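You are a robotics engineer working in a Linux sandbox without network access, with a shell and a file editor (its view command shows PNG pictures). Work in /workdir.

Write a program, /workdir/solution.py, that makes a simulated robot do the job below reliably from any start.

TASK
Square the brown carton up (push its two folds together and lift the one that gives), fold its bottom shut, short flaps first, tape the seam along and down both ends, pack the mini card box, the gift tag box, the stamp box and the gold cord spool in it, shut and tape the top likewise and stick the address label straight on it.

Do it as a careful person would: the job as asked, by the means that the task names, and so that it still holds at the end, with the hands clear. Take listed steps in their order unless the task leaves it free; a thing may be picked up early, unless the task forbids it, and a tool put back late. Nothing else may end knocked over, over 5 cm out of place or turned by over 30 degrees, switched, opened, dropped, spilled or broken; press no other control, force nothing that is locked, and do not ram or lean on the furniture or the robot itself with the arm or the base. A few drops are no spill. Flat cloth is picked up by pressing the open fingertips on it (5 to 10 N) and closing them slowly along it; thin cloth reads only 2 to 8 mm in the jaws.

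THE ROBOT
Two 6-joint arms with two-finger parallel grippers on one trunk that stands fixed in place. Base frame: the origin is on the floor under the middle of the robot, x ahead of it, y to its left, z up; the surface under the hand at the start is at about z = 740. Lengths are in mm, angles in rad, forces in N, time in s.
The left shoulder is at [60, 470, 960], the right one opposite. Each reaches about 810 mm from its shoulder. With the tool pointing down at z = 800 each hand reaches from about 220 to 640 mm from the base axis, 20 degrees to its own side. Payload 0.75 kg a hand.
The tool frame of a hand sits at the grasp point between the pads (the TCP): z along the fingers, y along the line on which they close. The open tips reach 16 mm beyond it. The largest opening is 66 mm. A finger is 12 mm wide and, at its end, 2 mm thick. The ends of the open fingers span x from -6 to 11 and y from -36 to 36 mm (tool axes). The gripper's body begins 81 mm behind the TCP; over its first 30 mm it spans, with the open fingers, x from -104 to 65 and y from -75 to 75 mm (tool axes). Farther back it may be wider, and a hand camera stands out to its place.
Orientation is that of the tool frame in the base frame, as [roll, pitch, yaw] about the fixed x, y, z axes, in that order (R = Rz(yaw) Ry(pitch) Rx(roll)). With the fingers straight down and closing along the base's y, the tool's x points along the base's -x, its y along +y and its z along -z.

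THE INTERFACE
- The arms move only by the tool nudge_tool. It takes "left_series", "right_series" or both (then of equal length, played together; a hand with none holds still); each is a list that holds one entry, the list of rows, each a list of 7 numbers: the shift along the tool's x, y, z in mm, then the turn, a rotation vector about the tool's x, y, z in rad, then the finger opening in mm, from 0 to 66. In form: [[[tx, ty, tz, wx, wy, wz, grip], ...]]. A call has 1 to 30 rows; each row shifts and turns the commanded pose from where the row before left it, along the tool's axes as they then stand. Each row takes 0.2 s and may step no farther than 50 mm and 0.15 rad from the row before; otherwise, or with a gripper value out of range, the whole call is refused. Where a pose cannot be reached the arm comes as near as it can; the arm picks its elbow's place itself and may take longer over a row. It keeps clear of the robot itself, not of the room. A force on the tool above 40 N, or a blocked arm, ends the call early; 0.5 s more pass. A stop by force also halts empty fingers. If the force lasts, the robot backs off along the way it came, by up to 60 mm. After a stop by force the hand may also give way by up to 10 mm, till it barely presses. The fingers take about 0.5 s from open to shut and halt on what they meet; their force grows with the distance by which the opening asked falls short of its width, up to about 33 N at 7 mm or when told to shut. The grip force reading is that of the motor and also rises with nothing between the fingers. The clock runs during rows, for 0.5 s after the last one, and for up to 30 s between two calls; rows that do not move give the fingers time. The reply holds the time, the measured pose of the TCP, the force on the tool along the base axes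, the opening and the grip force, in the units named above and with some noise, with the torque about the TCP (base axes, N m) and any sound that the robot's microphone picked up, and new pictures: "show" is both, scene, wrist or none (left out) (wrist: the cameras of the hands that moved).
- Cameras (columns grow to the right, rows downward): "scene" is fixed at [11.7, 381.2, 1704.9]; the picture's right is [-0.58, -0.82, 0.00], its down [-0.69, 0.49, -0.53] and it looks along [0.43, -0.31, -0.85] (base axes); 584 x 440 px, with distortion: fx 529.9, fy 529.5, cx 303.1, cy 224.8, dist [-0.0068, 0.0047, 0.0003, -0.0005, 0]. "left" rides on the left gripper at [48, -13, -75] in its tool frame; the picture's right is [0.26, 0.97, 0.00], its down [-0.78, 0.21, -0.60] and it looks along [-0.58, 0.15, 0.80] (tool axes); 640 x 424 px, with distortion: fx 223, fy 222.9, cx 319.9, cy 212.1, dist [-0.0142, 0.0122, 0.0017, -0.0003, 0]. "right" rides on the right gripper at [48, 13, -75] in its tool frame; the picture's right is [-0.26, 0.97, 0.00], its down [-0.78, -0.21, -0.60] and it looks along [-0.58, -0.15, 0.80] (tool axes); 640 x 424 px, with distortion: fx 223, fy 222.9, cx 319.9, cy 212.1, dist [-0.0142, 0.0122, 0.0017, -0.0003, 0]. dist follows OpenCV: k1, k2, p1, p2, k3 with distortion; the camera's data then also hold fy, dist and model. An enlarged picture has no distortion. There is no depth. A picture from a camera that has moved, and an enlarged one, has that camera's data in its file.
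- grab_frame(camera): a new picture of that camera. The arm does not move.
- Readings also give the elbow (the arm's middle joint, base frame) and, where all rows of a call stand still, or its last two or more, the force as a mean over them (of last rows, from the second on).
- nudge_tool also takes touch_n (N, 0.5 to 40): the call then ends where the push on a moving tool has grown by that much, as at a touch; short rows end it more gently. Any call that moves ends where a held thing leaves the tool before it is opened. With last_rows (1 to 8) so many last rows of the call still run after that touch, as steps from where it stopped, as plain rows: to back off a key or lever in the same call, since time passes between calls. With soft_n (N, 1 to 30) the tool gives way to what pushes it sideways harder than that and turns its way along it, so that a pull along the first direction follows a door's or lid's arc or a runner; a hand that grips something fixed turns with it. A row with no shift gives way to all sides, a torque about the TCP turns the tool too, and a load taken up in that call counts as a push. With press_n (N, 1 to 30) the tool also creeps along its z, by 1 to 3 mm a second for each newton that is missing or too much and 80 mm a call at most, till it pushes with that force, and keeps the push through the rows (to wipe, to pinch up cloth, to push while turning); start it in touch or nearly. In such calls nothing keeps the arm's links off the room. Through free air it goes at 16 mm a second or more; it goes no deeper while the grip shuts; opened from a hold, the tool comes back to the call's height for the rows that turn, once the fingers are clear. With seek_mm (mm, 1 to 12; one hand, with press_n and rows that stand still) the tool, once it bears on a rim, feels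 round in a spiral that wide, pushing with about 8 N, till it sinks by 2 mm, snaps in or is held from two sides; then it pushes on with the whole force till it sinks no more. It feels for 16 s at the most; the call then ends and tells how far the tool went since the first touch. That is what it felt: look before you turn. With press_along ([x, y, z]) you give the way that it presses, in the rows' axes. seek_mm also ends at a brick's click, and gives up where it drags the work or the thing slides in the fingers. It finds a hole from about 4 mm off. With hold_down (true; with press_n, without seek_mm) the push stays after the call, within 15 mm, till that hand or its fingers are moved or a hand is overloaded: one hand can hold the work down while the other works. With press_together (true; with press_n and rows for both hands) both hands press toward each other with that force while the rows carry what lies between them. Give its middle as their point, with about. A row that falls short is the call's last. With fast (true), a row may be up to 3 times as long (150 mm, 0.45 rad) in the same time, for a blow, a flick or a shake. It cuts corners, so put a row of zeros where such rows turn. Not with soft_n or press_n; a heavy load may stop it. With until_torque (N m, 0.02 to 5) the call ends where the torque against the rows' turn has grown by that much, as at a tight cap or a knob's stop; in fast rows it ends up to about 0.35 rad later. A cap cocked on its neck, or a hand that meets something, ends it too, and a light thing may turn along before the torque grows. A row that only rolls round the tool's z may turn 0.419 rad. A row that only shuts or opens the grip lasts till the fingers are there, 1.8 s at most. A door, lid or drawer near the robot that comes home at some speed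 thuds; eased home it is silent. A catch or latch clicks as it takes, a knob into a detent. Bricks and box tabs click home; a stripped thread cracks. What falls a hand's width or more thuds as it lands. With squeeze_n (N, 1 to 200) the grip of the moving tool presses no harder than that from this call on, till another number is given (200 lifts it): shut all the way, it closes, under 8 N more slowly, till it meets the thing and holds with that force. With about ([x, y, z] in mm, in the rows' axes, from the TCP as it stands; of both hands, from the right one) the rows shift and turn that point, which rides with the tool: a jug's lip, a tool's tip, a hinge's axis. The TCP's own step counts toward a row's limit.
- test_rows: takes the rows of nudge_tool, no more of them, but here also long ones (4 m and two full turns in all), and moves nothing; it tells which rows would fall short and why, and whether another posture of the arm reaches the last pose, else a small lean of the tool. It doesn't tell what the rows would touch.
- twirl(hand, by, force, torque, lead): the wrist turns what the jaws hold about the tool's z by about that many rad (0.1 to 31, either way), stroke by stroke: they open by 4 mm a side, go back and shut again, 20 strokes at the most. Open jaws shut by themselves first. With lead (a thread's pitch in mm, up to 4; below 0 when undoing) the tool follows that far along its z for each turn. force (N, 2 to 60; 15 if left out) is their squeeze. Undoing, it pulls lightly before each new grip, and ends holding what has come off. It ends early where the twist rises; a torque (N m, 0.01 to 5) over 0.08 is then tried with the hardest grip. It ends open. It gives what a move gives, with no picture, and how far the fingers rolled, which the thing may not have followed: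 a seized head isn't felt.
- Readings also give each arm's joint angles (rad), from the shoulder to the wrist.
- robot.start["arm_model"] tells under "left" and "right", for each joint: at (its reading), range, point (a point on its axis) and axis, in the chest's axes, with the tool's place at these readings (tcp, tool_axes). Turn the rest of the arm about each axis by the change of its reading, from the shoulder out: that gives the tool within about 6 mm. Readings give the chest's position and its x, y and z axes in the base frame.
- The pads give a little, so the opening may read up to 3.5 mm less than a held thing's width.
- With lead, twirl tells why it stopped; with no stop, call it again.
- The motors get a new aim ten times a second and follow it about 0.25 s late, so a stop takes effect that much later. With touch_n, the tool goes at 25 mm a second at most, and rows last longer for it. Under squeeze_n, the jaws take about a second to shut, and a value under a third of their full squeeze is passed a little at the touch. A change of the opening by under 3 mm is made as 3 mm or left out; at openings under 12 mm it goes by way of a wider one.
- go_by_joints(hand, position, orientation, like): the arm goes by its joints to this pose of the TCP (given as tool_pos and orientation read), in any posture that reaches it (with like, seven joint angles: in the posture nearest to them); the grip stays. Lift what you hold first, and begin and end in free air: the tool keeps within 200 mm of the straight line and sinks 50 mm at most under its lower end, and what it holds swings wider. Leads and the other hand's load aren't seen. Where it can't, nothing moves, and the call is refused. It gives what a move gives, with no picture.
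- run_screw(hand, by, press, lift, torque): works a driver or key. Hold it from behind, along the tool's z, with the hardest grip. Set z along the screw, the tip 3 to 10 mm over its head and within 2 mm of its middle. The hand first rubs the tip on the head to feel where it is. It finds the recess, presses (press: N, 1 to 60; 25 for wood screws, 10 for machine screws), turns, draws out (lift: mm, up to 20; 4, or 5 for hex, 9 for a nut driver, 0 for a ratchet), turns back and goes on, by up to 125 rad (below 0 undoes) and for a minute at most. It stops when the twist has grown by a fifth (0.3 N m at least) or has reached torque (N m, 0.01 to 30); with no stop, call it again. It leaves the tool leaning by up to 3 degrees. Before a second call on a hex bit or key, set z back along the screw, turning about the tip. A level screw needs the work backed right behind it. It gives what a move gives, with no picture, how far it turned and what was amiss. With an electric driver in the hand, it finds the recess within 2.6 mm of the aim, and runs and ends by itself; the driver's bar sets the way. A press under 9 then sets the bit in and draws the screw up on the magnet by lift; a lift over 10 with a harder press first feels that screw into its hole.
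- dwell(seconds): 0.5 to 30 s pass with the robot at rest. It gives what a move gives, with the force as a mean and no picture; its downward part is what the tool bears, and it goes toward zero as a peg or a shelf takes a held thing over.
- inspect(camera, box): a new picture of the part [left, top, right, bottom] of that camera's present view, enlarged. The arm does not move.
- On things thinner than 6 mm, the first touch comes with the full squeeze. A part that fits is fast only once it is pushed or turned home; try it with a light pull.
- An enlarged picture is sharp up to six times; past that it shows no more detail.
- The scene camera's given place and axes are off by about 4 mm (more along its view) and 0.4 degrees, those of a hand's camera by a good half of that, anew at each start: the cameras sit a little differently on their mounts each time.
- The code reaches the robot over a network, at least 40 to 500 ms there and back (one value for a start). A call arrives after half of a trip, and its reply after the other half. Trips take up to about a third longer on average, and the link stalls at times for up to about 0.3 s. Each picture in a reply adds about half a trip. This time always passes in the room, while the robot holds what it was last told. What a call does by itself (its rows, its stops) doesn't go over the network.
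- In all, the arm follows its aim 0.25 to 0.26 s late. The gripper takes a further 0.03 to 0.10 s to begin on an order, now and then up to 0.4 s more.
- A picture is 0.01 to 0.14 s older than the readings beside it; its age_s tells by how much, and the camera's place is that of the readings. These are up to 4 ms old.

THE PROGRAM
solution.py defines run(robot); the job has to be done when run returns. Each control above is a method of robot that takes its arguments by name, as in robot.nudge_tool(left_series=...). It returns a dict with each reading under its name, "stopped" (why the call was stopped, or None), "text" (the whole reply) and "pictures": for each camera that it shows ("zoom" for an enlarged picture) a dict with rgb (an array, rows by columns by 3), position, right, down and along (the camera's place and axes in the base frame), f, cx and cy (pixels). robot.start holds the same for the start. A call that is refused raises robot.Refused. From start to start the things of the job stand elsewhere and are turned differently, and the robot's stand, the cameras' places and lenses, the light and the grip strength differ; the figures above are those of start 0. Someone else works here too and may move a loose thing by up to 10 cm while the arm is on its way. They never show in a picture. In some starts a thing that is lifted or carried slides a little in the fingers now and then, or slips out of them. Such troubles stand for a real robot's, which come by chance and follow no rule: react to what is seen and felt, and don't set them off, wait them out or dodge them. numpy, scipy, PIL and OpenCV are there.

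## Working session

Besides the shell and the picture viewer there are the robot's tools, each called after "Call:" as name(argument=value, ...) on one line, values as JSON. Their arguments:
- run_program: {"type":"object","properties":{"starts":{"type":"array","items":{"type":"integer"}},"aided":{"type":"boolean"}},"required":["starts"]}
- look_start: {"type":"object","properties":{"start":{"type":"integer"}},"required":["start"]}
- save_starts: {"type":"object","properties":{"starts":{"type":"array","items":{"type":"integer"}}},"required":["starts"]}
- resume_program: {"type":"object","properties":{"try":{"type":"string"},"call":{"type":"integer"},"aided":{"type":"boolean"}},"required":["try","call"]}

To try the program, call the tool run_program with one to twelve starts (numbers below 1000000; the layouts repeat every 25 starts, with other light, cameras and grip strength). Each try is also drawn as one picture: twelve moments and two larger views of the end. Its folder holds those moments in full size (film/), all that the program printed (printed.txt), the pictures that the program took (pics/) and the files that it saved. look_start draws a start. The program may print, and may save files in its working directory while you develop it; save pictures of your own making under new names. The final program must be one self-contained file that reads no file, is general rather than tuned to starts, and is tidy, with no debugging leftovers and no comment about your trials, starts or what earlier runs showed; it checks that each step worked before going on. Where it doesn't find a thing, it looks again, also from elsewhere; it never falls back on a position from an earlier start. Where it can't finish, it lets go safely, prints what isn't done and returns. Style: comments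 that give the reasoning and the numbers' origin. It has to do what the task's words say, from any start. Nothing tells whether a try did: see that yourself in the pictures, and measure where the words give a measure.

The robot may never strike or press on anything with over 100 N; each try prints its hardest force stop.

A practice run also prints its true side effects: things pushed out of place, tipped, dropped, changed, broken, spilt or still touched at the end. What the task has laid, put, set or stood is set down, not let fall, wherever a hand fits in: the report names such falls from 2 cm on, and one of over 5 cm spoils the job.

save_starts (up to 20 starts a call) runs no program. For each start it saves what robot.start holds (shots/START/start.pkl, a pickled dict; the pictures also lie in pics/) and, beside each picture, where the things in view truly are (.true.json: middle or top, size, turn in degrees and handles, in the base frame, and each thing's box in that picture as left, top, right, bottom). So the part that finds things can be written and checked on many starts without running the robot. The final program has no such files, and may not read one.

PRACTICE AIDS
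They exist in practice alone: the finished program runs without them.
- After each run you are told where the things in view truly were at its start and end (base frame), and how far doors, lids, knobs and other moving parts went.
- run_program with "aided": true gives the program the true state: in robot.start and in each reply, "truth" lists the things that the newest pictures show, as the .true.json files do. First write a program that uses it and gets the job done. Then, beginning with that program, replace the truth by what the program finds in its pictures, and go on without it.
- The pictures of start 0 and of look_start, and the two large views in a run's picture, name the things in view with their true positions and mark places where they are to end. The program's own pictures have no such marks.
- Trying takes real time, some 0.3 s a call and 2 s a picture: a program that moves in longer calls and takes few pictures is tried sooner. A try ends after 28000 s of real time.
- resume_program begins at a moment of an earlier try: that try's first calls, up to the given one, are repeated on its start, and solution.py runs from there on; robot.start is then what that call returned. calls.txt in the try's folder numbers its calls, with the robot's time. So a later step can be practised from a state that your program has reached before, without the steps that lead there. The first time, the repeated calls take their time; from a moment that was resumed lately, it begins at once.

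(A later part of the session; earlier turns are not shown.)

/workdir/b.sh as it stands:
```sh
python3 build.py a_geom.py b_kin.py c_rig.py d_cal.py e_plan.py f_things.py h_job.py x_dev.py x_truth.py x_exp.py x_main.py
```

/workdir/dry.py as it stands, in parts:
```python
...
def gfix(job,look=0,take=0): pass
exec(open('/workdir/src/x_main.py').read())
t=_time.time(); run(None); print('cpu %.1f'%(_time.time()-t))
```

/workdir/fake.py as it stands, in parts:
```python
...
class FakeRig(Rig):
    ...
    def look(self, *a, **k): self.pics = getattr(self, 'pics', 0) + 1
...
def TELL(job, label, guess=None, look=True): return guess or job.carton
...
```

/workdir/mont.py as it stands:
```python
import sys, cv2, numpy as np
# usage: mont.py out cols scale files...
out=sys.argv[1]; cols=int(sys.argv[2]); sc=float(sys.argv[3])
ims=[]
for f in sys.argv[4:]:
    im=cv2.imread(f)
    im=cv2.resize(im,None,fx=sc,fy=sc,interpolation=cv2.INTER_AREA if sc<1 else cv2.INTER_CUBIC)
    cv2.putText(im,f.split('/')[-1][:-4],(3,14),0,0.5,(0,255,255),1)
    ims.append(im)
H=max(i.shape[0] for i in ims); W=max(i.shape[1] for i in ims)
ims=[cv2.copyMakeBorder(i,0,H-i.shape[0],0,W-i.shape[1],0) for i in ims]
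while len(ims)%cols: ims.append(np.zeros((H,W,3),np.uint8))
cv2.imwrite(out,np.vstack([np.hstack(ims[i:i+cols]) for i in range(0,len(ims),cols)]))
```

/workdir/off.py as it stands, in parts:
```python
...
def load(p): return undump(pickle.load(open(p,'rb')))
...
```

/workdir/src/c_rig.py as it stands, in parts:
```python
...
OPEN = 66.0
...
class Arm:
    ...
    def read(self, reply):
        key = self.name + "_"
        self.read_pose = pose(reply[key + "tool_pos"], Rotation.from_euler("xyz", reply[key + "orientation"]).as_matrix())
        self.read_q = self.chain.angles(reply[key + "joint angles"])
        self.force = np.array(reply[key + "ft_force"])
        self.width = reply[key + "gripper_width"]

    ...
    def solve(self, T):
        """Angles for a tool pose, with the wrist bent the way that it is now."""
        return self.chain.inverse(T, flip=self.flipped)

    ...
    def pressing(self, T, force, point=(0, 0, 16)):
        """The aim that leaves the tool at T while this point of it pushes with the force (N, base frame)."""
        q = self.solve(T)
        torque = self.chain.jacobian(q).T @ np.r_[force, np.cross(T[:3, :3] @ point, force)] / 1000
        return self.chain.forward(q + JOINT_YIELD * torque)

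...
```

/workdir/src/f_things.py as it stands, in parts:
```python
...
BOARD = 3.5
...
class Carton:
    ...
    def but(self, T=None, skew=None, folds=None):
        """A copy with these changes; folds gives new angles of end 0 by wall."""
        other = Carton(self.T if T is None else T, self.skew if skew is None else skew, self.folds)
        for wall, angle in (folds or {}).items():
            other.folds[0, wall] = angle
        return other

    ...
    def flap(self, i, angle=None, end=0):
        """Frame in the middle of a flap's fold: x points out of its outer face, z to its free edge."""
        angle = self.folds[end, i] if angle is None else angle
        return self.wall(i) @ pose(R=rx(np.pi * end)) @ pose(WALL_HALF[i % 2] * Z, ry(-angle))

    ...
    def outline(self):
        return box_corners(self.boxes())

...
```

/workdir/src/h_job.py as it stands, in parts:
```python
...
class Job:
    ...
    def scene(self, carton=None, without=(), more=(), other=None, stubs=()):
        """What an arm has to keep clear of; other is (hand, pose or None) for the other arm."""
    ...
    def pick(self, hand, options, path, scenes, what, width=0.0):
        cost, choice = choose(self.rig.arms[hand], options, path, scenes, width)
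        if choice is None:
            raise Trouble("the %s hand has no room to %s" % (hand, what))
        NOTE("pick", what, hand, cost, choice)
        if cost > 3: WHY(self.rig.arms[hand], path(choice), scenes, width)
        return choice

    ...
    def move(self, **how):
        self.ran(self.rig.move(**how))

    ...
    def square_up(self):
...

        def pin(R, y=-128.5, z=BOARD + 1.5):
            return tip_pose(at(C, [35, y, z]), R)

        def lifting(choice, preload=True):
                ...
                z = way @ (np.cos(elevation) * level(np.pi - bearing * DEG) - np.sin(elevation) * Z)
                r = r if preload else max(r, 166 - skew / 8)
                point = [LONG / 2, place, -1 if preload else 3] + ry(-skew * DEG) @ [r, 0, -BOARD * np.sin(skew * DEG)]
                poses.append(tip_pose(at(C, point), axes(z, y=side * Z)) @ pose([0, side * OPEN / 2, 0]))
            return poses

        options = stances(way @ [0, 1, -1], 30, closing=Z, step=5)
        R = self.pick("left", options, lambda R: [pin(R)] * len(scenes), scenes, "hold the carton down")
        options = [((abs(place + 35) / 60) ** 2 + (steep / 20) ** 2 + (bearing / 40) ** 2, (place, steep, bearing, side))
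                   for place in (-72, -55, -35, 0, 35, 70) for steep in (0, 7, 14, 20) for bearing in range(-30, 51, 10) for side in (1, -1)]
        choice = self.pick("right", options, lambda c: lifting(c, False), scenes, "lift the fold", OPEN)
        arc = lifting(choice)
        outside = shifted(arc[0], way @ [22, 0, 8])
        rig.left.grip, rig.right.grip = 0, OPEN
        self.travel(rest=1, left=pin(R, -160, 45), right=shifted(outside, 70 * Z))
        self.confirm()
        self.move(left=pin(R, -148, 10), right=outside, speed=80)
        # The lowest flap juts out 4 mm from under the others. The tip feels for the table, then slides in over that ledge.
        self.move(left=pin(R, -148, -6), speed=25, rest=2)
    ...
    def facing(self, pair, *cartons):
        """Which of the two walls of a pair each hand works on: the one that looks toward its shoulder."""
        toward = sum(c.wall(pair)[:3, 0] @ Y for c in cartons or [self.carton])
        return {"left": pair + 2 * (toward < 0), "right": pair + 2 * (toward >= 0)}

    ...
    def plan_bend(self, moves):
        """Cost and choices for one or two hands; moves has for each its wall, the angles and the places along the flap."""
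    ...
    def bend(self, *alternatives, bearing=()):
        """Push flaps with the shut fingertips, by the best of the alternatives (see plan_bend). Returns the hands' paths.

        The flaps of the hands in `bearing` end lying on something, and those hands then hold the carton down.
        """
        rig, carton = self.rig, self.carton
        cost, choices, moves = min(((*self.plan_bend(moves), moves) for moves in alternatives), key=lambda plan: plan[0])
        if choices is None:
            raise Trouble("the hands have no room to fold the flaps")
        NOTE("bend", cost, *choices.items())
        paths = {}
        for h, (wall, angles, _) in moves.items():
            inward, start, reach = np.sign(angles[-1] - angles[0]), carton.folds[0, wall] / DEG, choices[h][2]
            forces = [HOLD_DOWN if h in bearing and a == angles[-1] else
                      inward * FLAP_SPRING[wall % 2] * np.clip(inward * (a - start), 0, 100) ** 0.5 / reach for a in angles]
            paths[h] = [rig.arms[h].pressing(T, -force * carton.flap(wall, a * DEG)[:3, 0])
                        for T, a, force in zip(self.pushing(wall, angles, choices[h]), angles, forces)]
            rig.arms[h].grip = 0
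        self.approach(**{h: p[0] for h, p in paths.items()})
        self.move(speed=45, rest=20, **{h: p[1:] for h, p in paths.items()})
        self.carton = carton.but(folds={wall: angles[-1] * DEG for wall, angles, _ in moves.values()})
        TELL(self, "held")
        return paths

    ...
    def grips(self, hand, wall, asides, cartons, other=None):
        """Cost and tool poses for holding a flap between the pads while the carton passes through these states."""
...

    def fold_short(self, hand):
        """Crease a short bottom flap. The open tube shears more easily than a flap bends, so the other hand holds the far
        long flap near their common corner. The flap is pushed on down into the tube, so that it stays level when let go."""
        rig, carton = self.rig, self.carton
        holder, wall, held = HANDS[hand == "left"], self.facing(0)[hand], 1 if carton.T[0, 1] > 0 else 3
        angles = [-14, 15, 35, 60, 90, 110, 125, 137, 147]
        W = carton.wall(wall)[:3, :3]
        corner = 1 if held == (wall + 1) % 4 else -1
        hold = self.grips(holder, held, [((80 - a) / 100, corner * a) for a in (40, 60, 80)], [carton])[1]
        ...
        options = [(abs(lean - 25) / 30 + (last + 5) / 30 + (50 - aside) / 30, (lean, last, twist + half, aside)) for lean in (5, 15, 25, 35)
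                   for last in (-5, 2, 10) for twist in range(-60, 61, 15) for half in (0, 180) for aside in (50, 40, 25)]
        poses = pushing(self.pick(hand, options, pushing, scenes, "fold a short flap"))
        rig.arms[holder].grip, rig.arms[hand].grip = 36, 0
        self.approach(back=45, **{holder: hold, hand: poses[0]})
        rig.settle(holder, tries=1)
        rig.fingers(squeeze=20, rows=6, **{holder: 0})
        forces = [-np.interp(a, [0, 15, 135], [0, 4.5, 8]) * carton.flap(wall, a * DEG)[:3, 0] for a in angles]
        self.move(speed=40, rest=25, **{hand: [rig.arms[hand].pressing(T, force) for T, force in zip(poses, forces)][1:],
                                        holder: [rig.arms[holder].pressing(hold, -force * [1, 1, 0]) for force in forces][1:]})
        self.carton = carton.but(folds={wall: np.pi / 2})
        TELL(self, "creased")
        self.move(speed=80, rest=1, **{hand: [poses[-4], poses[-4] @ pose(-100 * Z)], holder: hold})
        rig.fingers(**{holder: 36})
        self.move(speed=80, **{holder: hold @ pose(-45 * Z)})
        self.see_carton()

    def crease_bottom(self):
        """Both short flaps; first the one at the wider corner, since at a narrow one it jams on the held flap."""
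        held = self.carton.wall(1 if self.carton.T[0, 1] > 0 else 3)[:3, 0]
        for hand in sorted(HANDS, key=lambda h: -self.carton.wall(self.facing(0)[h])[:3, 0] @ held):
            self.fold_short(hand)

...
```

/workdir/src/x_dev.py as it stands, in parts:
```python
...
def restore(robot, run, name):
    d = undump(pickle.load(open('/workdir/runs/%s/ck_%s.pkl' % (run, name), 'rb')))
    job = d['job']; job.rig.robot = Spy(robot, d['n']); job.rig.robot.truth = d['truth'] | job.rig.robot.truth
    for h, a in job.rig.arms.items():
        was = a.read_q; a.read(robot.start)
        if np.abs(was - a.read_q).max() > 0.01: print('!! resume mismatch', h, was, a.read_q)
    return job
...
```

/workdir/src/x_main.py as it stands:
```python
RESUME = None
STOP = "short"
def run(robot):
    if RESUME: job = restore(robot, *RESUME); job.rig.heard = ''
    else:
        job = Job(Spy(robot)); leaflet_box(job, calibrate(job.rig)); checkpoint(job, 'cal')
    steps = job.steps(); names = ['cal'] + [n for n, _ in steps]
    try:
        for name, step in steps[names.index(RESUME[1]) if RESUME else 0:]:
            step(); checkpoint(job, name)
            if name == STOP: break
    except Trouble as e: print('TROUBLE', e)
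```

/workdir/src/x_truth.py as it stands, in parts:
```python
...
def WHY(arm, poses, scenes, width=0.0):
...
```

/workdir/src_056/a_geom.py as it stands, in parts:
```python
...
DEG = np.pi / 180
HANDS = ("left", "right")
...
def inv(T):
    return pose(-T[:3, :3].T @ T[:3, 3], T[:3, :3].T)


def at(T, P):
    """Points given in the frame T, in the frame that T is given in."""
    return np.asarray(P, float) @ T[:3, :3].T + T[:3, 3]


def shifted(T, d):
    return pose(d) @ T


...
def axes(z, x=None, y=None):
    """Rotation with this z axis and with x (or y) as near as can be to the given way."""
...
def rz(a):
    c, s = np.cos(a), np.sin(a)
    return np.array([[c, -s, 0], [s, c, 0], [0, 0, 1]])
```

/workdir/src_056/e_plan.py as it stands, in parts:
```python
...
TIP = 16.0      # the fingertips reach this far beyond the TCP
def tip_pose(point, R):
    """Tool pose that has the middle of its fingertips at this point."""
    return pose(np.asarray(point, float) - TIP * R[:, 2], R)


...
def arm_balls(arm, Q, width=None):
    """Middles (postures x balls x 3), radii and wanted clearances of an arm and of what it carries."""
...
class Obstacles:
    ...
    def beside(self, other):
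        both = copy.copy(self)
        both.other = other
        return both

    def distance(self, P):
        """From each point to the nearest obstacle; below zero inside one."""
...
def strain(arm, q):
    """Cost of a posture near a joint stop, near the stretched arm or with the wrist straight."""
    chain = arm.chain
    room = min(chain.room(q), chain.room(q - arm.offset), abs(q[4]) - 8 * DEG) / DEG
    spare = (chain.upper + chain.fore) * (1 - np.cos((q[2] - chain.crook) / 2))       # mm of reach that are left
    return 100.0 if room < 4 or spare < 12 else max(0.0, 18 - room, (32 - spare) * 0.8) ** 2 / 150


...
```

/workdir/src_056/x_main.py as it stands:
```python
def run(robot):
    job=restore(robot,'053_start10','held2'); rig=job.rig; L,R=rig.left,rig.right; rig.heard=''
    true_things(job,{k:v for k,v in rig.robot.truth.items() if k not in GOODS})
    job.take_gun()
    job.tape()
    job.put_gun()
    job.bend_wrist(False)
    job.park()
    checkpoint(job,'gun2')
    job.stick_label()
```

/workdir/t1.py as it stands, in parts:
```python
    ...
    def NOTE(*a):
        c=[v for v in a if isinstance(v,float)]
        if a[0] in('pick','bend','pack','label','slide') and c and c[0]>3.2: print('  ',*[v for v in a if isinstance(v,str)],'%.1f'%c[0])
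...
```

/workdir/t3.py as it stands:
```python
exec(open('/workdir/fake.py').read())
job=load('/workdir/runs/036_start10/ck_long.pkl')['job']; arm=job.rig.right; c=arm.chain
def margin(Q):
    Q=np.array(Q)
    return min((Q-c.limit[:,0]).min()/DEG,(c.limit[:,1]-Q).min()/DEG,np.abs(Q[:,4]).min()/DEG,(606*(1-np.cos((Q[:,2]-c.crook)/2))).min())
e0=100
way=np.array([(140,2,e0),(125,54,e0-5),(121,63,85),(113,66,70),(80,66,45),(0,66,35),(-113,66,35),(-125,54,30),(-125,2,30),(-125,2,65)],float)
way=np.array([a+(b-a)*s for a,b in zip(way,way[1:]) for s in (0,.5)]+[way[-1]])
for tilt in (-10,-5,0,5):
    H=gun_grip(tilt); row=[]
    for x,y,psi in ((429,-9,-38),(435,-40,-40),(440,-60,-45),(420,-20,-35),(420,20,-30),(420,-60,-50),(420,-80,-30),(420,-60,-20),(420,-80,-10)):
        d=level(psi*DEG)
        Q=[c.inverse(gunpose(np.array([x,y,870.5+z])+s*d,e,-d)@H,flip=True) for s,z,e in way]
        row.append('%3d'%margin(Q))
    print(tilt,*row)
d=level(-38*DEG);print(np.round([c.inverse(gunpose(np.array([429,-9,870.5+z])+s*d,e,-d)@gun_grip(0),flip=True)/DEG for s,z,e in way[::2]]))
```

View /workdir/v/a.png

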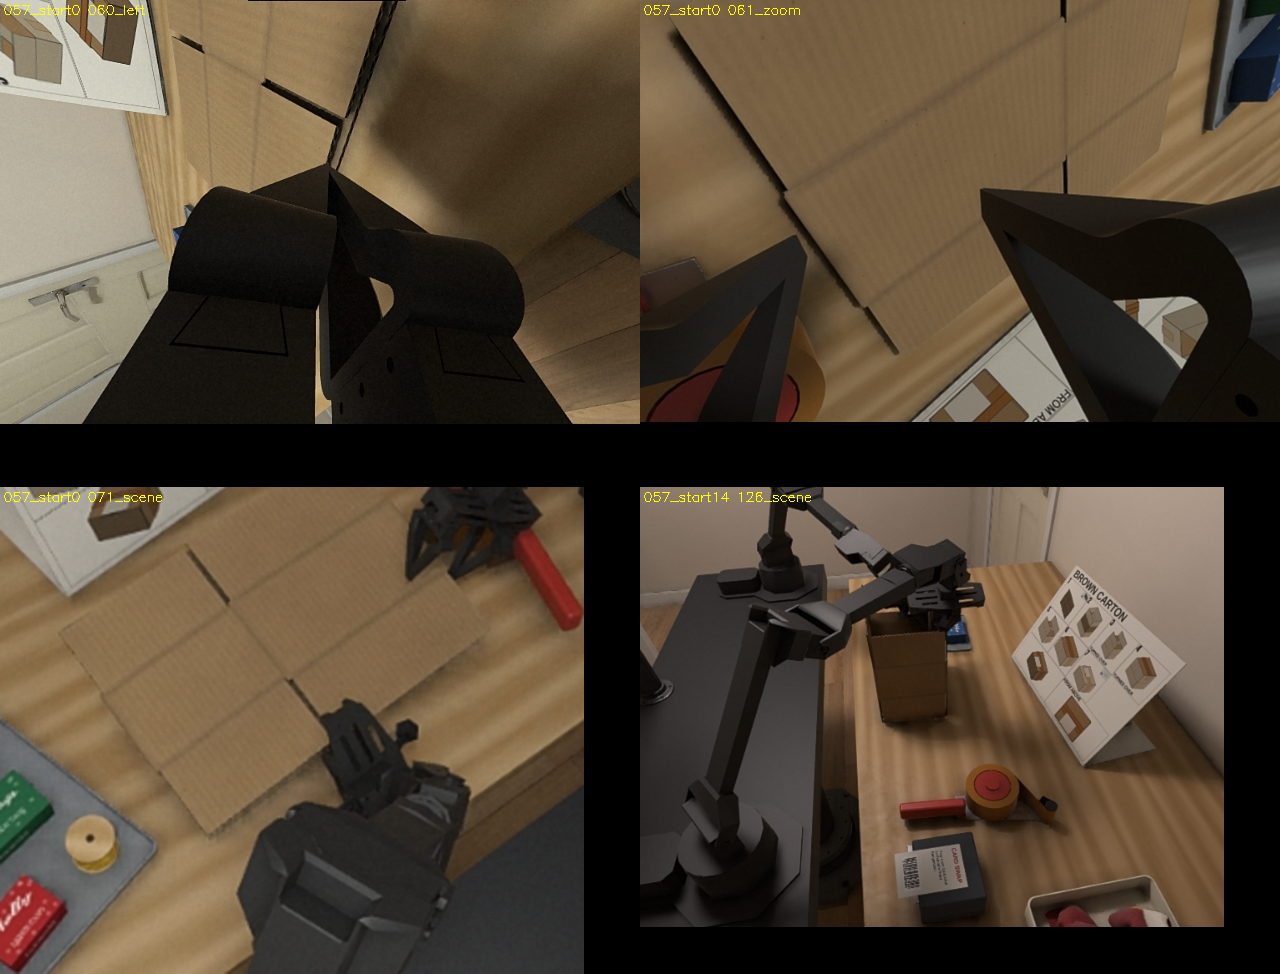

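```bash
cd /workdir && cat > t2.py <<'E'
exec(open('/workdir/fake.py').read())
job=load('/workdir/runs/057_start14/ck_swung.pkl')['job']; job.rig.__class__=FakeRig
rig,carton=job.rig,job.carton; hand='left'
holder, wall, held = 'right', job.facing(0)[hand], 1 if carton.T[0, 1] > 0 else 3
angles = [-14, 15, 35, 60, 90, 110, 125, 137, 147]
W = carton.wall(wall)[:3, :3]; corner = 1 if held == (wall + 1) % 4 else -1
hold = job.grips(holder, held, [((80 - a) / 100, corner * a) for a in (40, 60, 80)], [carton])[1][0]
scenes = [job.scene(carton.but(folds={wall: a * DEG}), other=(holder, hold)) for a in angles]
def pushing(choice):
    lean, last, twist, aside, reach = choice
    poses = []
    for a in angles:
        z = W @ [-np.tan(np.interp(a, [0, angles[-1]], [32, last]) * DEG), corner * np.tan(lean * DEG), -1]
        point = [BOARD / 2 + 2, corner * np.interp(a, [30, 80], [63, aside]), np.interp(a,[90,147],[66,reach])]
        poses.append(tip_pose(at(carton.flap(wall, a * DEG), point), axes(z, y=rz(twist * DEG) @ W[:, 0])))
    return poses
arm=rig.left
def margin(ch):
    worst=(1e9,)
    for k,(T,sc) in enumerate(zip(pushing(ch),scenes)):
        q=arm.solve(T)
        if strain(arm,q)>5: return -99,None
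        m,r,w=arm_balls(arm,q,0.0); d=sc.distance(m[0])-r; d[w<9]=99; i=d.argmin()
        worst=min(worst,(d[i],k,tuple(np.round(at(inv(T),m[0,i])).astype(int)),tuple(np.round(at(inv(carton.T),m[0,i])).astype(int))))
    return worst[0],worst[1:]
print(margin((25,-5,60,50,66)))
for reach in (66,52):
  for lean in (10,20,30,40):
    for aside in (50,30):
        print(reach,lean,aside,' '.join('%3.0f'%margin((lean,0,t,aside,reach))[0] for t in range(-90,271,15)))
print('        ',' '.join('%3d'%t for t in range(-90,271,15)))
E
python3 t2.py
```

```text
   grip right 1 0.45 (-80,20,-1)
(np.float64(7.478030443089029), (8, (np.int64(-8), np.int64(62), np.int64(-86)), (np.int64(-108), np.int64(-37), np.int64(69))))
66 10 50  -7  -9 -18 -22 -21 -16 -16 -17 -15 -11 -13 -12  -7  -9 -15 -99 -99 -99 -15 -16 -11 -10 -13 -12  -7
66 10 30  -6  -6  -5 -18 -21 -19 -20 -20 -16  -5   1  -5  -6  -6  -3 -99 -99 -99 -14 -16 -21 -17   0  -5  -6
66 20 50  -6  -6  -3 -12 -12 -13 -14 -14 -12  -2   1  -5  -6  -6 -99 -99 -99 -99 -19 -19 -21 -21  -4  -5  -6
66 20 30  -1  -1   3   6  -4  -6  -7  -8  -6  11   6   1  -1  -1 -99 -99 -99 -99 -20 -22 -22 -22 -20  -2  -1
66 30 50   5   3  -6  -4   3   2   1   0   1  -3  -3  -1   5 -99 -99 -99 -99 -99 -20 -20 -21 -21 -19  -5   5
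66 30 30 -13 -13 -13 -13 -13 -13 -13 -13 -13 -13 -13 -13 -13 -99 -99 -99 -99 -99 -19 -19 -20 -21 -22 -19 -13
66 40 50 -23 -23 -23 -23 -23 -23 -23 -23 -23 -23 -23 -23 -99 -99 -99 -99 -99 -23 -23 -23 -23 -23 -23 -23 -23
66 40 30 -36 -36 -36 -36 -36 -36 -36 -36 -36 -36 -36 -36 -99 -99 -99 -99 -99 -36 -36 -36 -36 -36 -36 -36 -36
52 10 50  -6  -9 -13 -13 -13 -13 -14 -14 -13 -11 -12 -12  -6  -9 -12 -99 -99 -99 -13 -15 -11 -11 -12 -12  -6
52 10 30  -7  -6  -5 -10  -9 -10 -10 -10 -10   3   0  -5  -7  -6  -3 -99 -99 -99 -14 -17 -19 -13   0  -5  -7
52 20 50  -7  -7  -3  -3  -2  -3  -3  -3  -3   5   0  -5  -7  -7 -99 -99 -99 -99 -19 -20 -22 -20  -3  -5  -7
52 20 30  -0  -0   3   6   5   5   5   5   7  16   7   1  -0  -0 -99 -99 -99 -99 -21 -22 -22 -22 -21  -2  -0
52 30 50   8   8   7   1   6  11  11  11  11  11   4   4   8 -99 -99 -99 -99 -99 -19 -19 -21 -22 -19  -5   8
52 30 30 -12 -12  -9  -4  -4  -6  -6  -4  -4  -4  -4 -10 -12 -99 -99 -99 -99 -99 -18 -18 -21 -22 -22 -19 -12
52 40 50 -20 -20 -20 -20 -20 -20 -20 -20 -20 -20 -20 -20 -99 -99 -99 -99 -99 -22 -21 -21 -22 -20 -21 -20 -20
52 40 30 -28 -28 -28 -28 -28 -28 -28 -28 -28 -28 -28 -28 -99 -99 -99 -99 -99 -28 -28 -28 -28 -28 -28 -28 -28
         -90 -75 -60 -45 -30 -15   0  15  30  45  60  75  90 105 120 135 150 165 180 195 210 225 240 255 270
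```

```bash
cd /workdir && python3 - <<'E'
s=open('t2.py').read()
s=s.replace("rig,carton=job.rig,job.carton;","job.carton=job.carton.but(T=shifted(job.carton.T,[-15,0,0]),folds={1:-25*DEG,3:-25*DEG}); rig,carton=job.rig,job.carton;")
s=s.replace("for reach in (66,52):","for reach in (60,):").replace("(10,20,30,40)","(15,25,35)")
s+='''
job.carton=job.carton.but(folds={1:0,3:0})
for dx in (0,-20,20):
  c0=job.carton; job.carton=c0.but(T=shifted(c0.T,[dx,0,0]))
  for wall in (1,3):
    A=[10,0,-15,-30,-45]; mv={"left":(wall,A,[0]),"right":(4-wall,A,[0])}; cost,ch=job.plan_bend(mv); NOTE(dx,wall,cost,*(ch or {}).items())
    if ch and dx==0:
        P={h:job.pushing(*mv[h][:2],ch[h]) for h in HANDS}
        for h in HANDS:
            o=HANDS[h=='left']
            WHY(rig.arms[h],P[h],[job.scene(job.carton.but(folds={1:a*DEG,3:a*DEG}),stubs=(1,3),other=(o,T)) for a,T in zip(A,P[o])])
  job.carton=c0
'''
open('t3.py','w').write(s)
E
python3 t3.py | cut -c1-180
```

```text
   grip right 1 1.36 (-80,50,-1)
(np.float64(7.478030443089107), (8, (np.int64(-8), np.int64(62), np.int64(-86)), (np.int64(-108), np.int64(-37), np.int64(69))))
60 15 50  11  11  13  12   3   1   0  -0   1  18  16  12  11  11 -99 -99 -99 -99  -2  -1   4  16  16  12  11
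60 15 30  18  18  20  17  19  12  11  11  15  23  22  19  18  18 -99 -99 -99 -99 -20 -19 -14  -2  15  19  18
60 25 50  17  15   7   4  10  21  21  21  18  10   7   7  17  17 -99 -99 -99 -99 -21 -21 -19  -8   7   7  17
60 25 30  -1  -1   3   4   6   3   4   8  15  10   7   0  -1 -99 -99 -99 -99 -99 -21 -21 -20 -20  -9   0  -1
60 35 50   4   3  -8  -7   3  10  10  11   6  -3  -8  -7   4 -99 -99 -99 -99 -99 -22 -21 -21 -21 -19  -7   4
60 35 30 -15 -16 -12  -7  -8 -10 -10  -7  -2  -3  -8 -14 -15 -99 -99 -99 -99 -99 -20 -20 -21 -22 -21 -14 -15
         -90 -75 -60 -45 -30 -15   0  15  30  45  60  75  90 105 120 135 150 165 180 195 210 225 240 255 270
   0 1 2.99 (left,(z[ 0.31 -0.49 -0.81] y[0.94 0.05 0.33],0,64,0)) (right,(z[ 0.13  0.34 -0.93] y[-0.23 -0.9  -0.36],0,64,0))
       #0 short 18 ball[ -8 -62 -86] at[ 356 34 1049] strain 0.0[-49 28 70 -7 47 46]
       #0 short 2 ball[ 8 -62 -86] at[ 338 24 1101] strain 0.0[ 59 23 73 4 63 -108]
   0 3 4.45 (right,(z[ 0.39  0.47 -0.79] y[-0.89 -0.04 -0.46],0,64,0)) (left,(z[ 0.11 -0.36 -0.93] y[-0.07 -0.93  0.36],0,52,0))
       #0 short 6 ball[ 0 0 -120] at[ 313 55 1097] strain 0.0[-58 21 79 -7 59 128]
       #0 short 4 ball[ -98 9 -108] at[ 367 22 1117] strain 0.0[ 50 24 76 0 42 -49]
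   -20 1 7.82 (right,(z[-0.18  0.25 -0.95] y[-0.97 -0.21  0.13],0,64,0)) (left,(z[ 0.06 -0.47 -0.88] y[-0.95  0.23 -0.19],0,52,0))
   -20 3 4.05 (right,(z[ 0.33  0.24 -0.91] y[-0.94  0.08 -0.33],0,52,0)) (left,(z[ 0.11 -0.36 -0.93] y[ 0.43 -0.82  0.37],0,52,0))
   20 1 24.00
   20 3 2.33 (right,(z[ 0.39  0.47 -0.79] y[-0.89  0.41 -0.19],0,64,0)) (left,(z[-0.12 -0.49 -0.87] y[-0.08 -0.87  0.5 ],0,64,0))
```

```bash
cd /workdir && cp src/x_main.py /tmp/x_main.py && python3 - <<'E'
s=open('/workdir/src/h_job.py').read()
def rep(a,b,n=1):
    global s
    assert s.count(a)>=1,a
    s=s.replace(a,b) if n==0 else s.replace(a,b,n)
rep("def pin(R, y=-128.5, z=BOARD + 1.5):\n            return tip_pose(at(C, [35, y, z]), R)","def pin(R, y=-128.5, z=BOARD + 1.5):\n            return tip_pose(at(C, [22, y, z]), R)")
rep('''        options = [((abs(place + 35) / 60) ** 2 + (steep / 20) ** 2 + (bearing / 40) ** 2, (place, steep, bearing, side))
                   for place in (-72, -55, -35, 0, 35, 70) for''','''        # Lifted farther from the held edge than this, the carton would tip over that edge.
        options = [((place + 105) / 25 + (steep / 20) ** 2 + (bearing / 40) ** 2, (place, steep, bearing, side))
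                   for place in (-105, -92, -80) for''')
rep('''        choice = self.pick("right", options, lambda c: lifting(c, False), scenes, "lift the fold", OPEN)''',
'''        holder = arm_balls(rig.left, rig.left.solve(pin(R)), 0.0)
        choice = self.pick("right", options, lambda c: lifting(c, False), [scene.beside(holder) for scene in scenes], "lift the fold", OPEN)''')
open('/workdir/src/h_job.py','w').write(s)
i=s.index('    def fold_short'); j=s.index('    def crease_bottom')
f=s[i:j].replace('    def fold_short','    def fs')
a=f.index('        self.move(speed=40, rest=25'); b=f.index('        self.carton = carton.but(folds')
f=f[:a]+'''        for a,T,force in list(zip(angles,poses,forces))[1:]:
            self.move(speed=40, rest=2, **{hand: rig.arms[hand].pressing(T, force), holder: rig.arms[holder].pressing(hold, -force * [1, 1, 0])})
            c=TELL(self,'a%d'%a); arm=rig.arms[hand]
            m,r,w=arm_balls(arm,arm.q,0.0); sc=self.scene(c,other=(holder,rig.arms[holder].now)); d=sc.distance(m[0])-r; d[w<9]=99
            print('    tip',np.round(at(inv(c.flap(wall)),at(arm.now,TIP*Z))),'F',arm.force,*[(round(d[i]),np.round(at(inv(arm.now),m[0,i])).astype(int).tolist(),np.round(at(inv(c.T),m[0,i])).astype(int).tolist()) for i in np.argsort(d)[:2]])
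        rig.look('left');rig.look('right');rig.look('scene',c.outline()+[0,0,60])
'''
open('/workdir/src/x_main.py','w').write('class J(Job):\n'+f+'''
def run(robot):
    job=restore(robot,'057_start14','swung'); job.__class__=J; job.fs('left')
''')
E
sh b.sh
```

```text
(no output)
```

Call:
resume_program(try="057_start14", call=95, aided=true)

```text
start 14: the program crashed; ended at 166 s after 3 calls; force stops 0; side effects: none; picture: runs/058_start14/film.png
truly, at the start (base frame, mm): brown carton middle [469.0, -40.0, 742.0], turned -74.0 degrees; mini card box middle [567.0, 236.0, 761.0], turned -94.0 degrees; brown carton inside top [426.0, -53.0, 823.0], turned -74.0 degrees; gift tag box middle [477.0, 240.0, 758.0], turned -99.0 degrees; stamp box middle [394.0, 296.0, 759.0], turned -92.0 degrees; gold cord spool middle [384.0, 202.0, 761.0], turned 84.0 degrees; address label middle [371.0, -535.0, 815.0], turned -91.0 degrees; goods tray middle [477.0, 245.0, 745.0], turned -96.0 degrees; brown carton left bottom flap middle [376.0, -36.0, 748.0], turned to 0.0 degrees (shut 90.0, open 0.0); brown carton front bottom flap middle [381.0, -66.0, 742.0], turned to 0.0 degrees (shut 90.0, open 0.0); brown carton back bottom flap middle [426.0, -219.0, 751.0], turned to 0.0 degrees (shut 90.0, open 0.0); brown carton left wall middle [460.0, -11.0, 748.0], turned to 2.0 degrees (shut 90.0, open 0.0); brown carton right bottom flap middle [438.0, -247.0, 745.0], turned to -0.0 degrees (shut 90.0, open 0.0); brown carton back wall middle [514.0, -194.0, 751.0], turned to 178.0 degrees (shut 90.0, open 0.0); brown carton left top flap middle [544.0, 13.0, 748.0], turned to 0.0 degrees (shut 90.0, open 0.0); brown carton front top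 flap middle [556.0, -15.0, 742.0], turned to 0.0 degrees (shut 90.0, open 0.0)
truly, at the end (base frame, mm): brown carton middle [322.0, 5.0, 871.0], turned -90.0 degrees; mini card box middle [567.0, 236.0, 761.0], turned -94.0 degrees; brown carton inside top [403.0, 5.0, 916.0], turned -90.0 degrees; gift tag box middle [477.0, 240.0, 758.0], turned -99.0 degrees; stamp box middle [394.0, 296.0, 759.0], turned -92.0 degrees; gold cord spool middle [384.0, 202.0, 761.0], turned 84.0 degrees; address label middle [371.0, -535.0, 815.0], turned -91.0 degrees; brown carton left bottom flap middle [404.0, 111.0, 959.0], turned to 0.4 degrees (shut 90.0, open 0.0); brown carton right bottom flap middle [402.0, -111.0, 959.0], turned to 1.5 degrees (shut 90.0, open 0.0); brown carton back bottom flap middle [484.0, -6.0, 963.0], turned to 0.5 degrees (shut 90.0, open 0.0); brown carton left wall middle [404.0, 111.0, 871.0], turned to 86.1 degrees (shut 90.0, open 0.0); brown carton right wall middle [403.0, -112.0, 871.0], turned to 86.1 degrees (shut 90.0, open 0.0); brown carton back wall middle [485.0, -6.0, 871.0], turned to 93.9 degrees (shut 90.0, open 0.0); brown carton front bottom flap middle [321.0, 5.0, 963.0], turned to -0.3 degrees (shut 90.0, open 0.0); brown carton left top flap middle [404.0, 111.0, 784.0], turned to 0.0 degrees (shut 90.0, open 0.0); brown carton right top flap middle [402.0, -112.0, 784.0], turned to -0.0 degrees (shut 90.0, open 0.0)
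truly, parts that move: brown carton left bottom flap turns from 90 (shut) to 0 (open) degrees: 0 at the start, 0 to 0.4 on the way, 0.4 at the end; brown carton front bottom flap turns from 90 (shut) to 0 (open) degrees: 0 at the start, -0.3 to 0 on the way, -0.3 at the end; brown carton back bottom flap turns from 90 (shut) to 0 (open) degrees: 0 at the start, 0 to 0.5 on the way, 0.5 at the end; brown carton left wall turns from 90 (shut) to 0 (open) degrees: 2 at the start, 2 to 135 on the way, 86.1 at the end; brown carton right bottom flap turns from 90 (shut) to 0 (open) degrees: -0 at the start, -0.1 to 2.4 on the way, 1.5 at the end; brown carton back wall turns from 90 (shut) to 0 (open) degrees: 178 at the start, 45 to 178 on the way, 93.9 at the end; brown carton left top flap turns from 90 (shut) to 0 (open) degrees: 0 at the start, 0 to 0 on the way, 0 at the end; brown carton front top flap turns from 90 (shut) to 0 (open) degrees: 0 at the start, 0 to 2.1 on the way, 1.5 at the end
   grip right 1 0.45 (-80,20,-1)
   pick fold a short flap left 1.53 (25,-5,60,50)
Traceback (most recent call last):
  File "solution.py", line 1970, in run
    job=restore(robot,'057_start14','swung'); job.__class__=J; job.fs('left')
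                                                               ~~~~~~^^^^^^^^
  File "solution.py", line 1958, in fs
    self.approach(back=45, **{holder: hold, hand: poses[0]})
    ~~~~~~~~~~~~~^^^^^^^^^^^^^^^^^^^^^^^^^^^^^^^^^^^^^^^^^^^
  File "solution.py", line 1002, in approach
    self.confirm()
    ~~~~~~~~~~~~^^
  File "solution.py", line 1036, in confirm
    seen = SEE_CARTON(self, "confirm", self.shots(HANDS, self.carton.outline()), self.carton)
  File "solution.py", line 1885, in SEE_CARTON
    T = RECORD(job, kind, views, guess=guess)
  File "solution.py", line 1883, in RECORD
    keep('see_%03d' % rig.robot.n, dict(kind=kind, views=views, truth=T, job=job, **more)); return T
    ~~~~^^^^^^^^^^^^^^^^^^^^^^^^^^^^^^^^^^^^^^^^^^^^^^^^^^^^^^^^^^^^^^^^^^^^^^^^^^^^^^^^^^
  File "solution.py", line 1790, in keep
    def keep(name, obj): pickle.dump(dump(obj), open(name + '.pkl', 'wb'))
                         ~~~~~~~~~~~^^^^^^^^^^^^^^^^^^^^^^^^^^^^^^^^^^^^^^
_pickle.PicklingError: Can't pickle <class '<run_path>.J'>: import of module '<run_path>' failed
```

```bash
cd /workdir && cp /tmp/x_main.py src/x_main.py; python3 mont.py v/a.png 3 0.8 $(ls runs/058*/pics/*.png | tail -3)
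```

```text
(no output)
```

View /workdir/v/a.png

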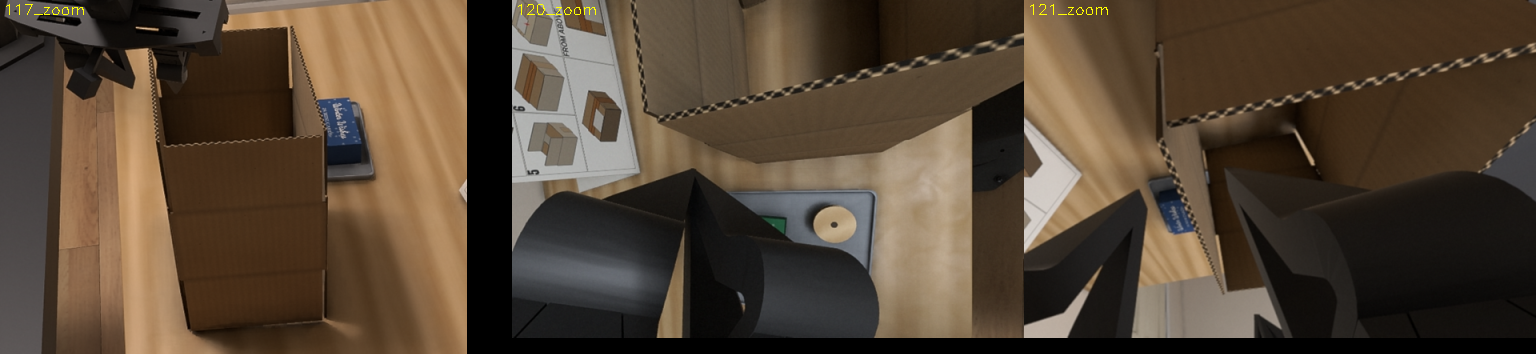

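```bash
cd /workdir && tail -3 solution.py && sed -i 's/job.__class__=J; job.fs(.left.)/Job.fs=J.fs; job.fs("left")/' solution.py && tail -2 solution.py && cat src/x_main.py
```

```text
def run(robot):
    job=restore(robot,'057_start14','swung'); job.__class__=J; job.fs('left')
def run(robot):
    job=restore(robot,'057_start14','swung'); Job.fs=J.fs; job.fs("left")
RESUME = None
STOP = "short"
def run(robot):
    if RESUME: job = restore(robot, *RESUME); job.rig.heard = ''
    else:
        job = Job(Spy(robot)); leaflet_box(job, calibrate(job.rig)); checkpoint(job, 'cal')
    steps = job.steps(); names = ['cal'] + [n for n, _ in steps]
    try:
        for name, step in steps[names.index(RESUME[1]) if RESUME else 0:]:
            step(); checkpoint(job, name)
            if name == STOP: break
    except Trouble as e: print('TROUBLE', e)
```

Call:
resume_program(try="057_start14", call=95, aided=true)

```text
start 14: the program ran to its end; ended at 193 s after 25 calls; force stops 0; side effects: swap left bottom is still touched; swap back bottom is still touched; picture: runs/059_start14/film.png
truly, at the start (base frame, mm): brown carton middle [469.0, -40.0, 742.0], turned -74.0 degrees; mini card box middle [567.0, 236.0, 761.0], turned -94.0 degrees; brown carton inside top [426.0, -53.0, 823.0], turned -74.0 degrees; gift tag box middle [477.0, 240.0, 758.0], turned -99.0 degrees; stamp box middle [394.0, 296.0, 759.0], turned -92.0 degrees; gold cord spool middle [384.0, 202.0, 761.0], turned 84.0 degrees; address label middle [371.0, -535.0, 815.0], turned -91.0 degrees; goods tray middle [477.0, 245.0, 745.0], turned -96.0 degrees; brown carton left bottom flap middle [376.0, -36.0, 748.0], turned to 0.0 degrees (shut 90.0, open 0.0); brown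 carton front bottom flap middle [381.0, -66.0, 742.0], turned to 0.0 degrees (shut 90.0, open 0.0); brown carton back bottom flap middle [426.0, -219.0, 751.0], turned to 0.0 degrees (shut 90.0, open 0.0); brown carton left wall middle [460.0, -11.0, 748.0], turned to 2.0 degrees (shut 90.0, open 0.0); brown carton right bottom flap middle [438.0, -247.0, 745.0], turned to -0.0 degrees (shut 90.0, open 0.0); brown carton back wall middle [514.0, -194.0, 751.0], turned to 178.0 degrees (shut 90.0, open 0.0); brown carton left top flap middle [544.0, 13.0, 748.0], turned to 0.0 degrees (shut 90.0, open 0.0); brown carton front top flap middle [556.0, -15.0, 742.0], turned to 0.0 degrees (shut 90.0, open 0.0)
truly, at the end (base frame, mm): brown carton middle [317.0, 5.0, 871.0], turned -90.0 degrees; mini card box middle [567.0, 236.0, 761.0], turned -94.0 degrees; brown carton inside top [399.0, 4.0, 916.0], turned -90.0 degrees; address label middle [371.0, -535.0, 815.0], turned -91.0 degrees; brown carton left bottom flap middle [398.0, 77.0, 898.0], turned to 120.1 degrees (shut 90.0, open 0.0); brown carton back wall middle [480.0, -4.0, 871.0], turned to 92.7 degrees (shut 90.0, open 0.0); brown carton left wall middle [400.0, 112.0, 871.0], turned to 87.3 degrees (shut 90.0, open 0.0); brown carton back bottom flap middle [480.0, -4.0, 963.0], turned to 1.0 degrees (shut 90.0, open 0.0); brown carton right bottom flap middle [397.0, -111.0, 959.0], turned to 1.4 degrees (shut 90.0, open 0.0); brown carton left top flap middle [400.0, 112.0, 784.0], turned to 0.0 degrees (shut 90.0, open 0.0); brown carton back top flap middle [481.0, -4.0, 780.0], turned to -0.4 degrees (shut 90.0, open 0.0); brown carton right wall middle [398.0, -112.0, 871.0], turned to 87.3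 degrees (shut 90.0, open 0.0); brown carton front bottom flap middle [316.0, 5.0, 963.0], turned to -1.5 degrees (shut 90.0, open 0.0); brown carton front top flap middle [317.0, 5.0, 780.0], turned to 0.8 degrees (shut 90.0, open 0.0); brown carton right top flap middle [397.0, -112.0, 784.0], turned to -0.0 degrees (shut 90.0, open 0.0); goods tray middle [477.0, 245.0, 745.0], turned -96.0 degrees
truly, parts that move: brown carton left bottom flap turns from 90 (shut) to 0 (open) degrees: 0 at the start, 0 to 120.1 on the way, 120.1 at the end; brown carton front bottom flap turns from 90 (shut) to 0 (open) degrees: 0 at the start, -2 to 0 on the way, -1.5 at the end; brown carton back bottom flap turns from 90 (shut) to 0 (open) degrees: 0 at the start, -0.5 to 1 on the way, 1 at the end; brown carton left wall turns from 90 (shut) to 0 (open) degrees: 2 at the start, 2 to 87.6 on the way, 87.3 at the end; brown carton right bottom flap turns from 90 (shut) to 0 (open) degrees: -0 at the start, -0 to 1.5 on the way, 1.4 at the end; brown carton back wall turns from 90 (shut) to 0 (open) degrees: 178 at the start, 92.4 to 178 on the way, 92.7 at the end; brown carton left top flap turns from 90 (shut) to 0 (open) degrees: 0 at the start, 0 to 0 on the way, 0 at the end; brown carton front top flap turns from 90 (shut) to 0 (open) degrees: 0 at the start, 0 to 2.5 on the way, 0.8 at the end
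   grip right 1 0.45 (-80,20,-1)
   pick fold a short flap left 1.53 (25,-5,60,50)
a15 [103] K[401 0 872] hd -90 up[0 0 57] skew 87 F0[2,1,24,0] F1[0,0,0,1] |l d[8 8 3] w0 |r d[9 -8 0] w2
    tip [ 10. -64.  68.] F [-6.9 10.6 -0.8] (64, [8, 62, -86], [-154, -25, 164]) (70, [8, 40, -86], [-146, -8, 176])
a35 [105] K[401 1 871] hd -90 up[0 0 57] skew 87 F0[2,1,41,0] F1[0,0,0,1] |l d[10 9 5] w0 |r d[8 -7 0] w2
    tip [  8. -64.  67.] F [-5.5 10.3 -0.1] (50, [8, 62, -86], [-130, -26, 158]) (61, [-8, 62, -86], [-143, -17, 156])
a60 [107] K[398 1 871] hd -90 up[0 0 57] skew 86 F0[2,0,61,-2] F1[0,-1,0,2] |l d[11 7 11] w0 |r d[4 -3 1] w3
    tip [  5. -64.  66.] F [-2.1  8.   2.2] (40, [8, 62, -86], [-106, -30, 142]) (48, [8, -62, -86], [-47, 61, 203])
a90 [109] K[396 -1 871] hd -90 up[0 0 57] skew 88 F0[1,0,90,-2] F1[0,-1,0,2] |l d[8 0 13] w0 |r d[-2 5 2] w3
    tip [  1. -61.  63.] F [-2.5  6.2  2.4] (26, [-8, -62, -86], [-38, 66, 168]) (27, [-8, -40, -86], [-49, 50, 158])
a110 [111] K[396 -1 871] hd -90 up[0 0 57] skew 87 F0[1,0,112,-2] F1[0,-1,0,2] |l d[3 -5 11] w0 |r d[-7 12 3] w3
    tip [ -0. -60.  64.] F [-3.9  6.   2.7] (4, [-8, -62, -86], [-30, 65, 140]) (11, [8, -62, -86], [-17, 56, 137])
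a125 [113] K[398 0 871] hd -90 up[0 0 57] skew 88 F0[1,0,116,-2] F1[0,-1,0,1] |l d[1 -13 24] w0 |r d[-11 17 3] w2
    tip [ -0. -61.  61.] F [-5.1  2.3  9. ] (3, [-8, -62, -86], [-30, 64, 137]) (10, [8, -62, -86], [-17, 55, 134])
a137 [115] K[398 0 871] hd -90 up[0 0 57] skew 88 F0[1,1,118,-2] F1[0,-1,0,1] |l d[0 -20 33] w0 |r d[-13 21 4] w2
    tip [ -0. -63.  56.] F [-0.3 -6.3 16. ] (3, [-8, -62, -86], [-30, 62, 136]) (11, [8, -62, -86], [-17, 54, 132])
a147 [117] K[399 0 871] hd -91 up[0 0 57] skew 87 F0[1,1,120,-2] F1[0,0,0,1] |l d[-3 -27 38] w0 |r d[-15 24 4] w2
    tip [ -1. -62.  53.] F [-0.7 -7.  19.4] (5, [-8, -62, -86], [-31, 60, 135]) (12, [8, -62, -86], [-18, 52, 130])
```

```bash
cd /workdir && python3 mont.py v/a.png 3 0.8 $(ls runs/059*/pics/*.png | tail -3)
```

```text
(no output)
```

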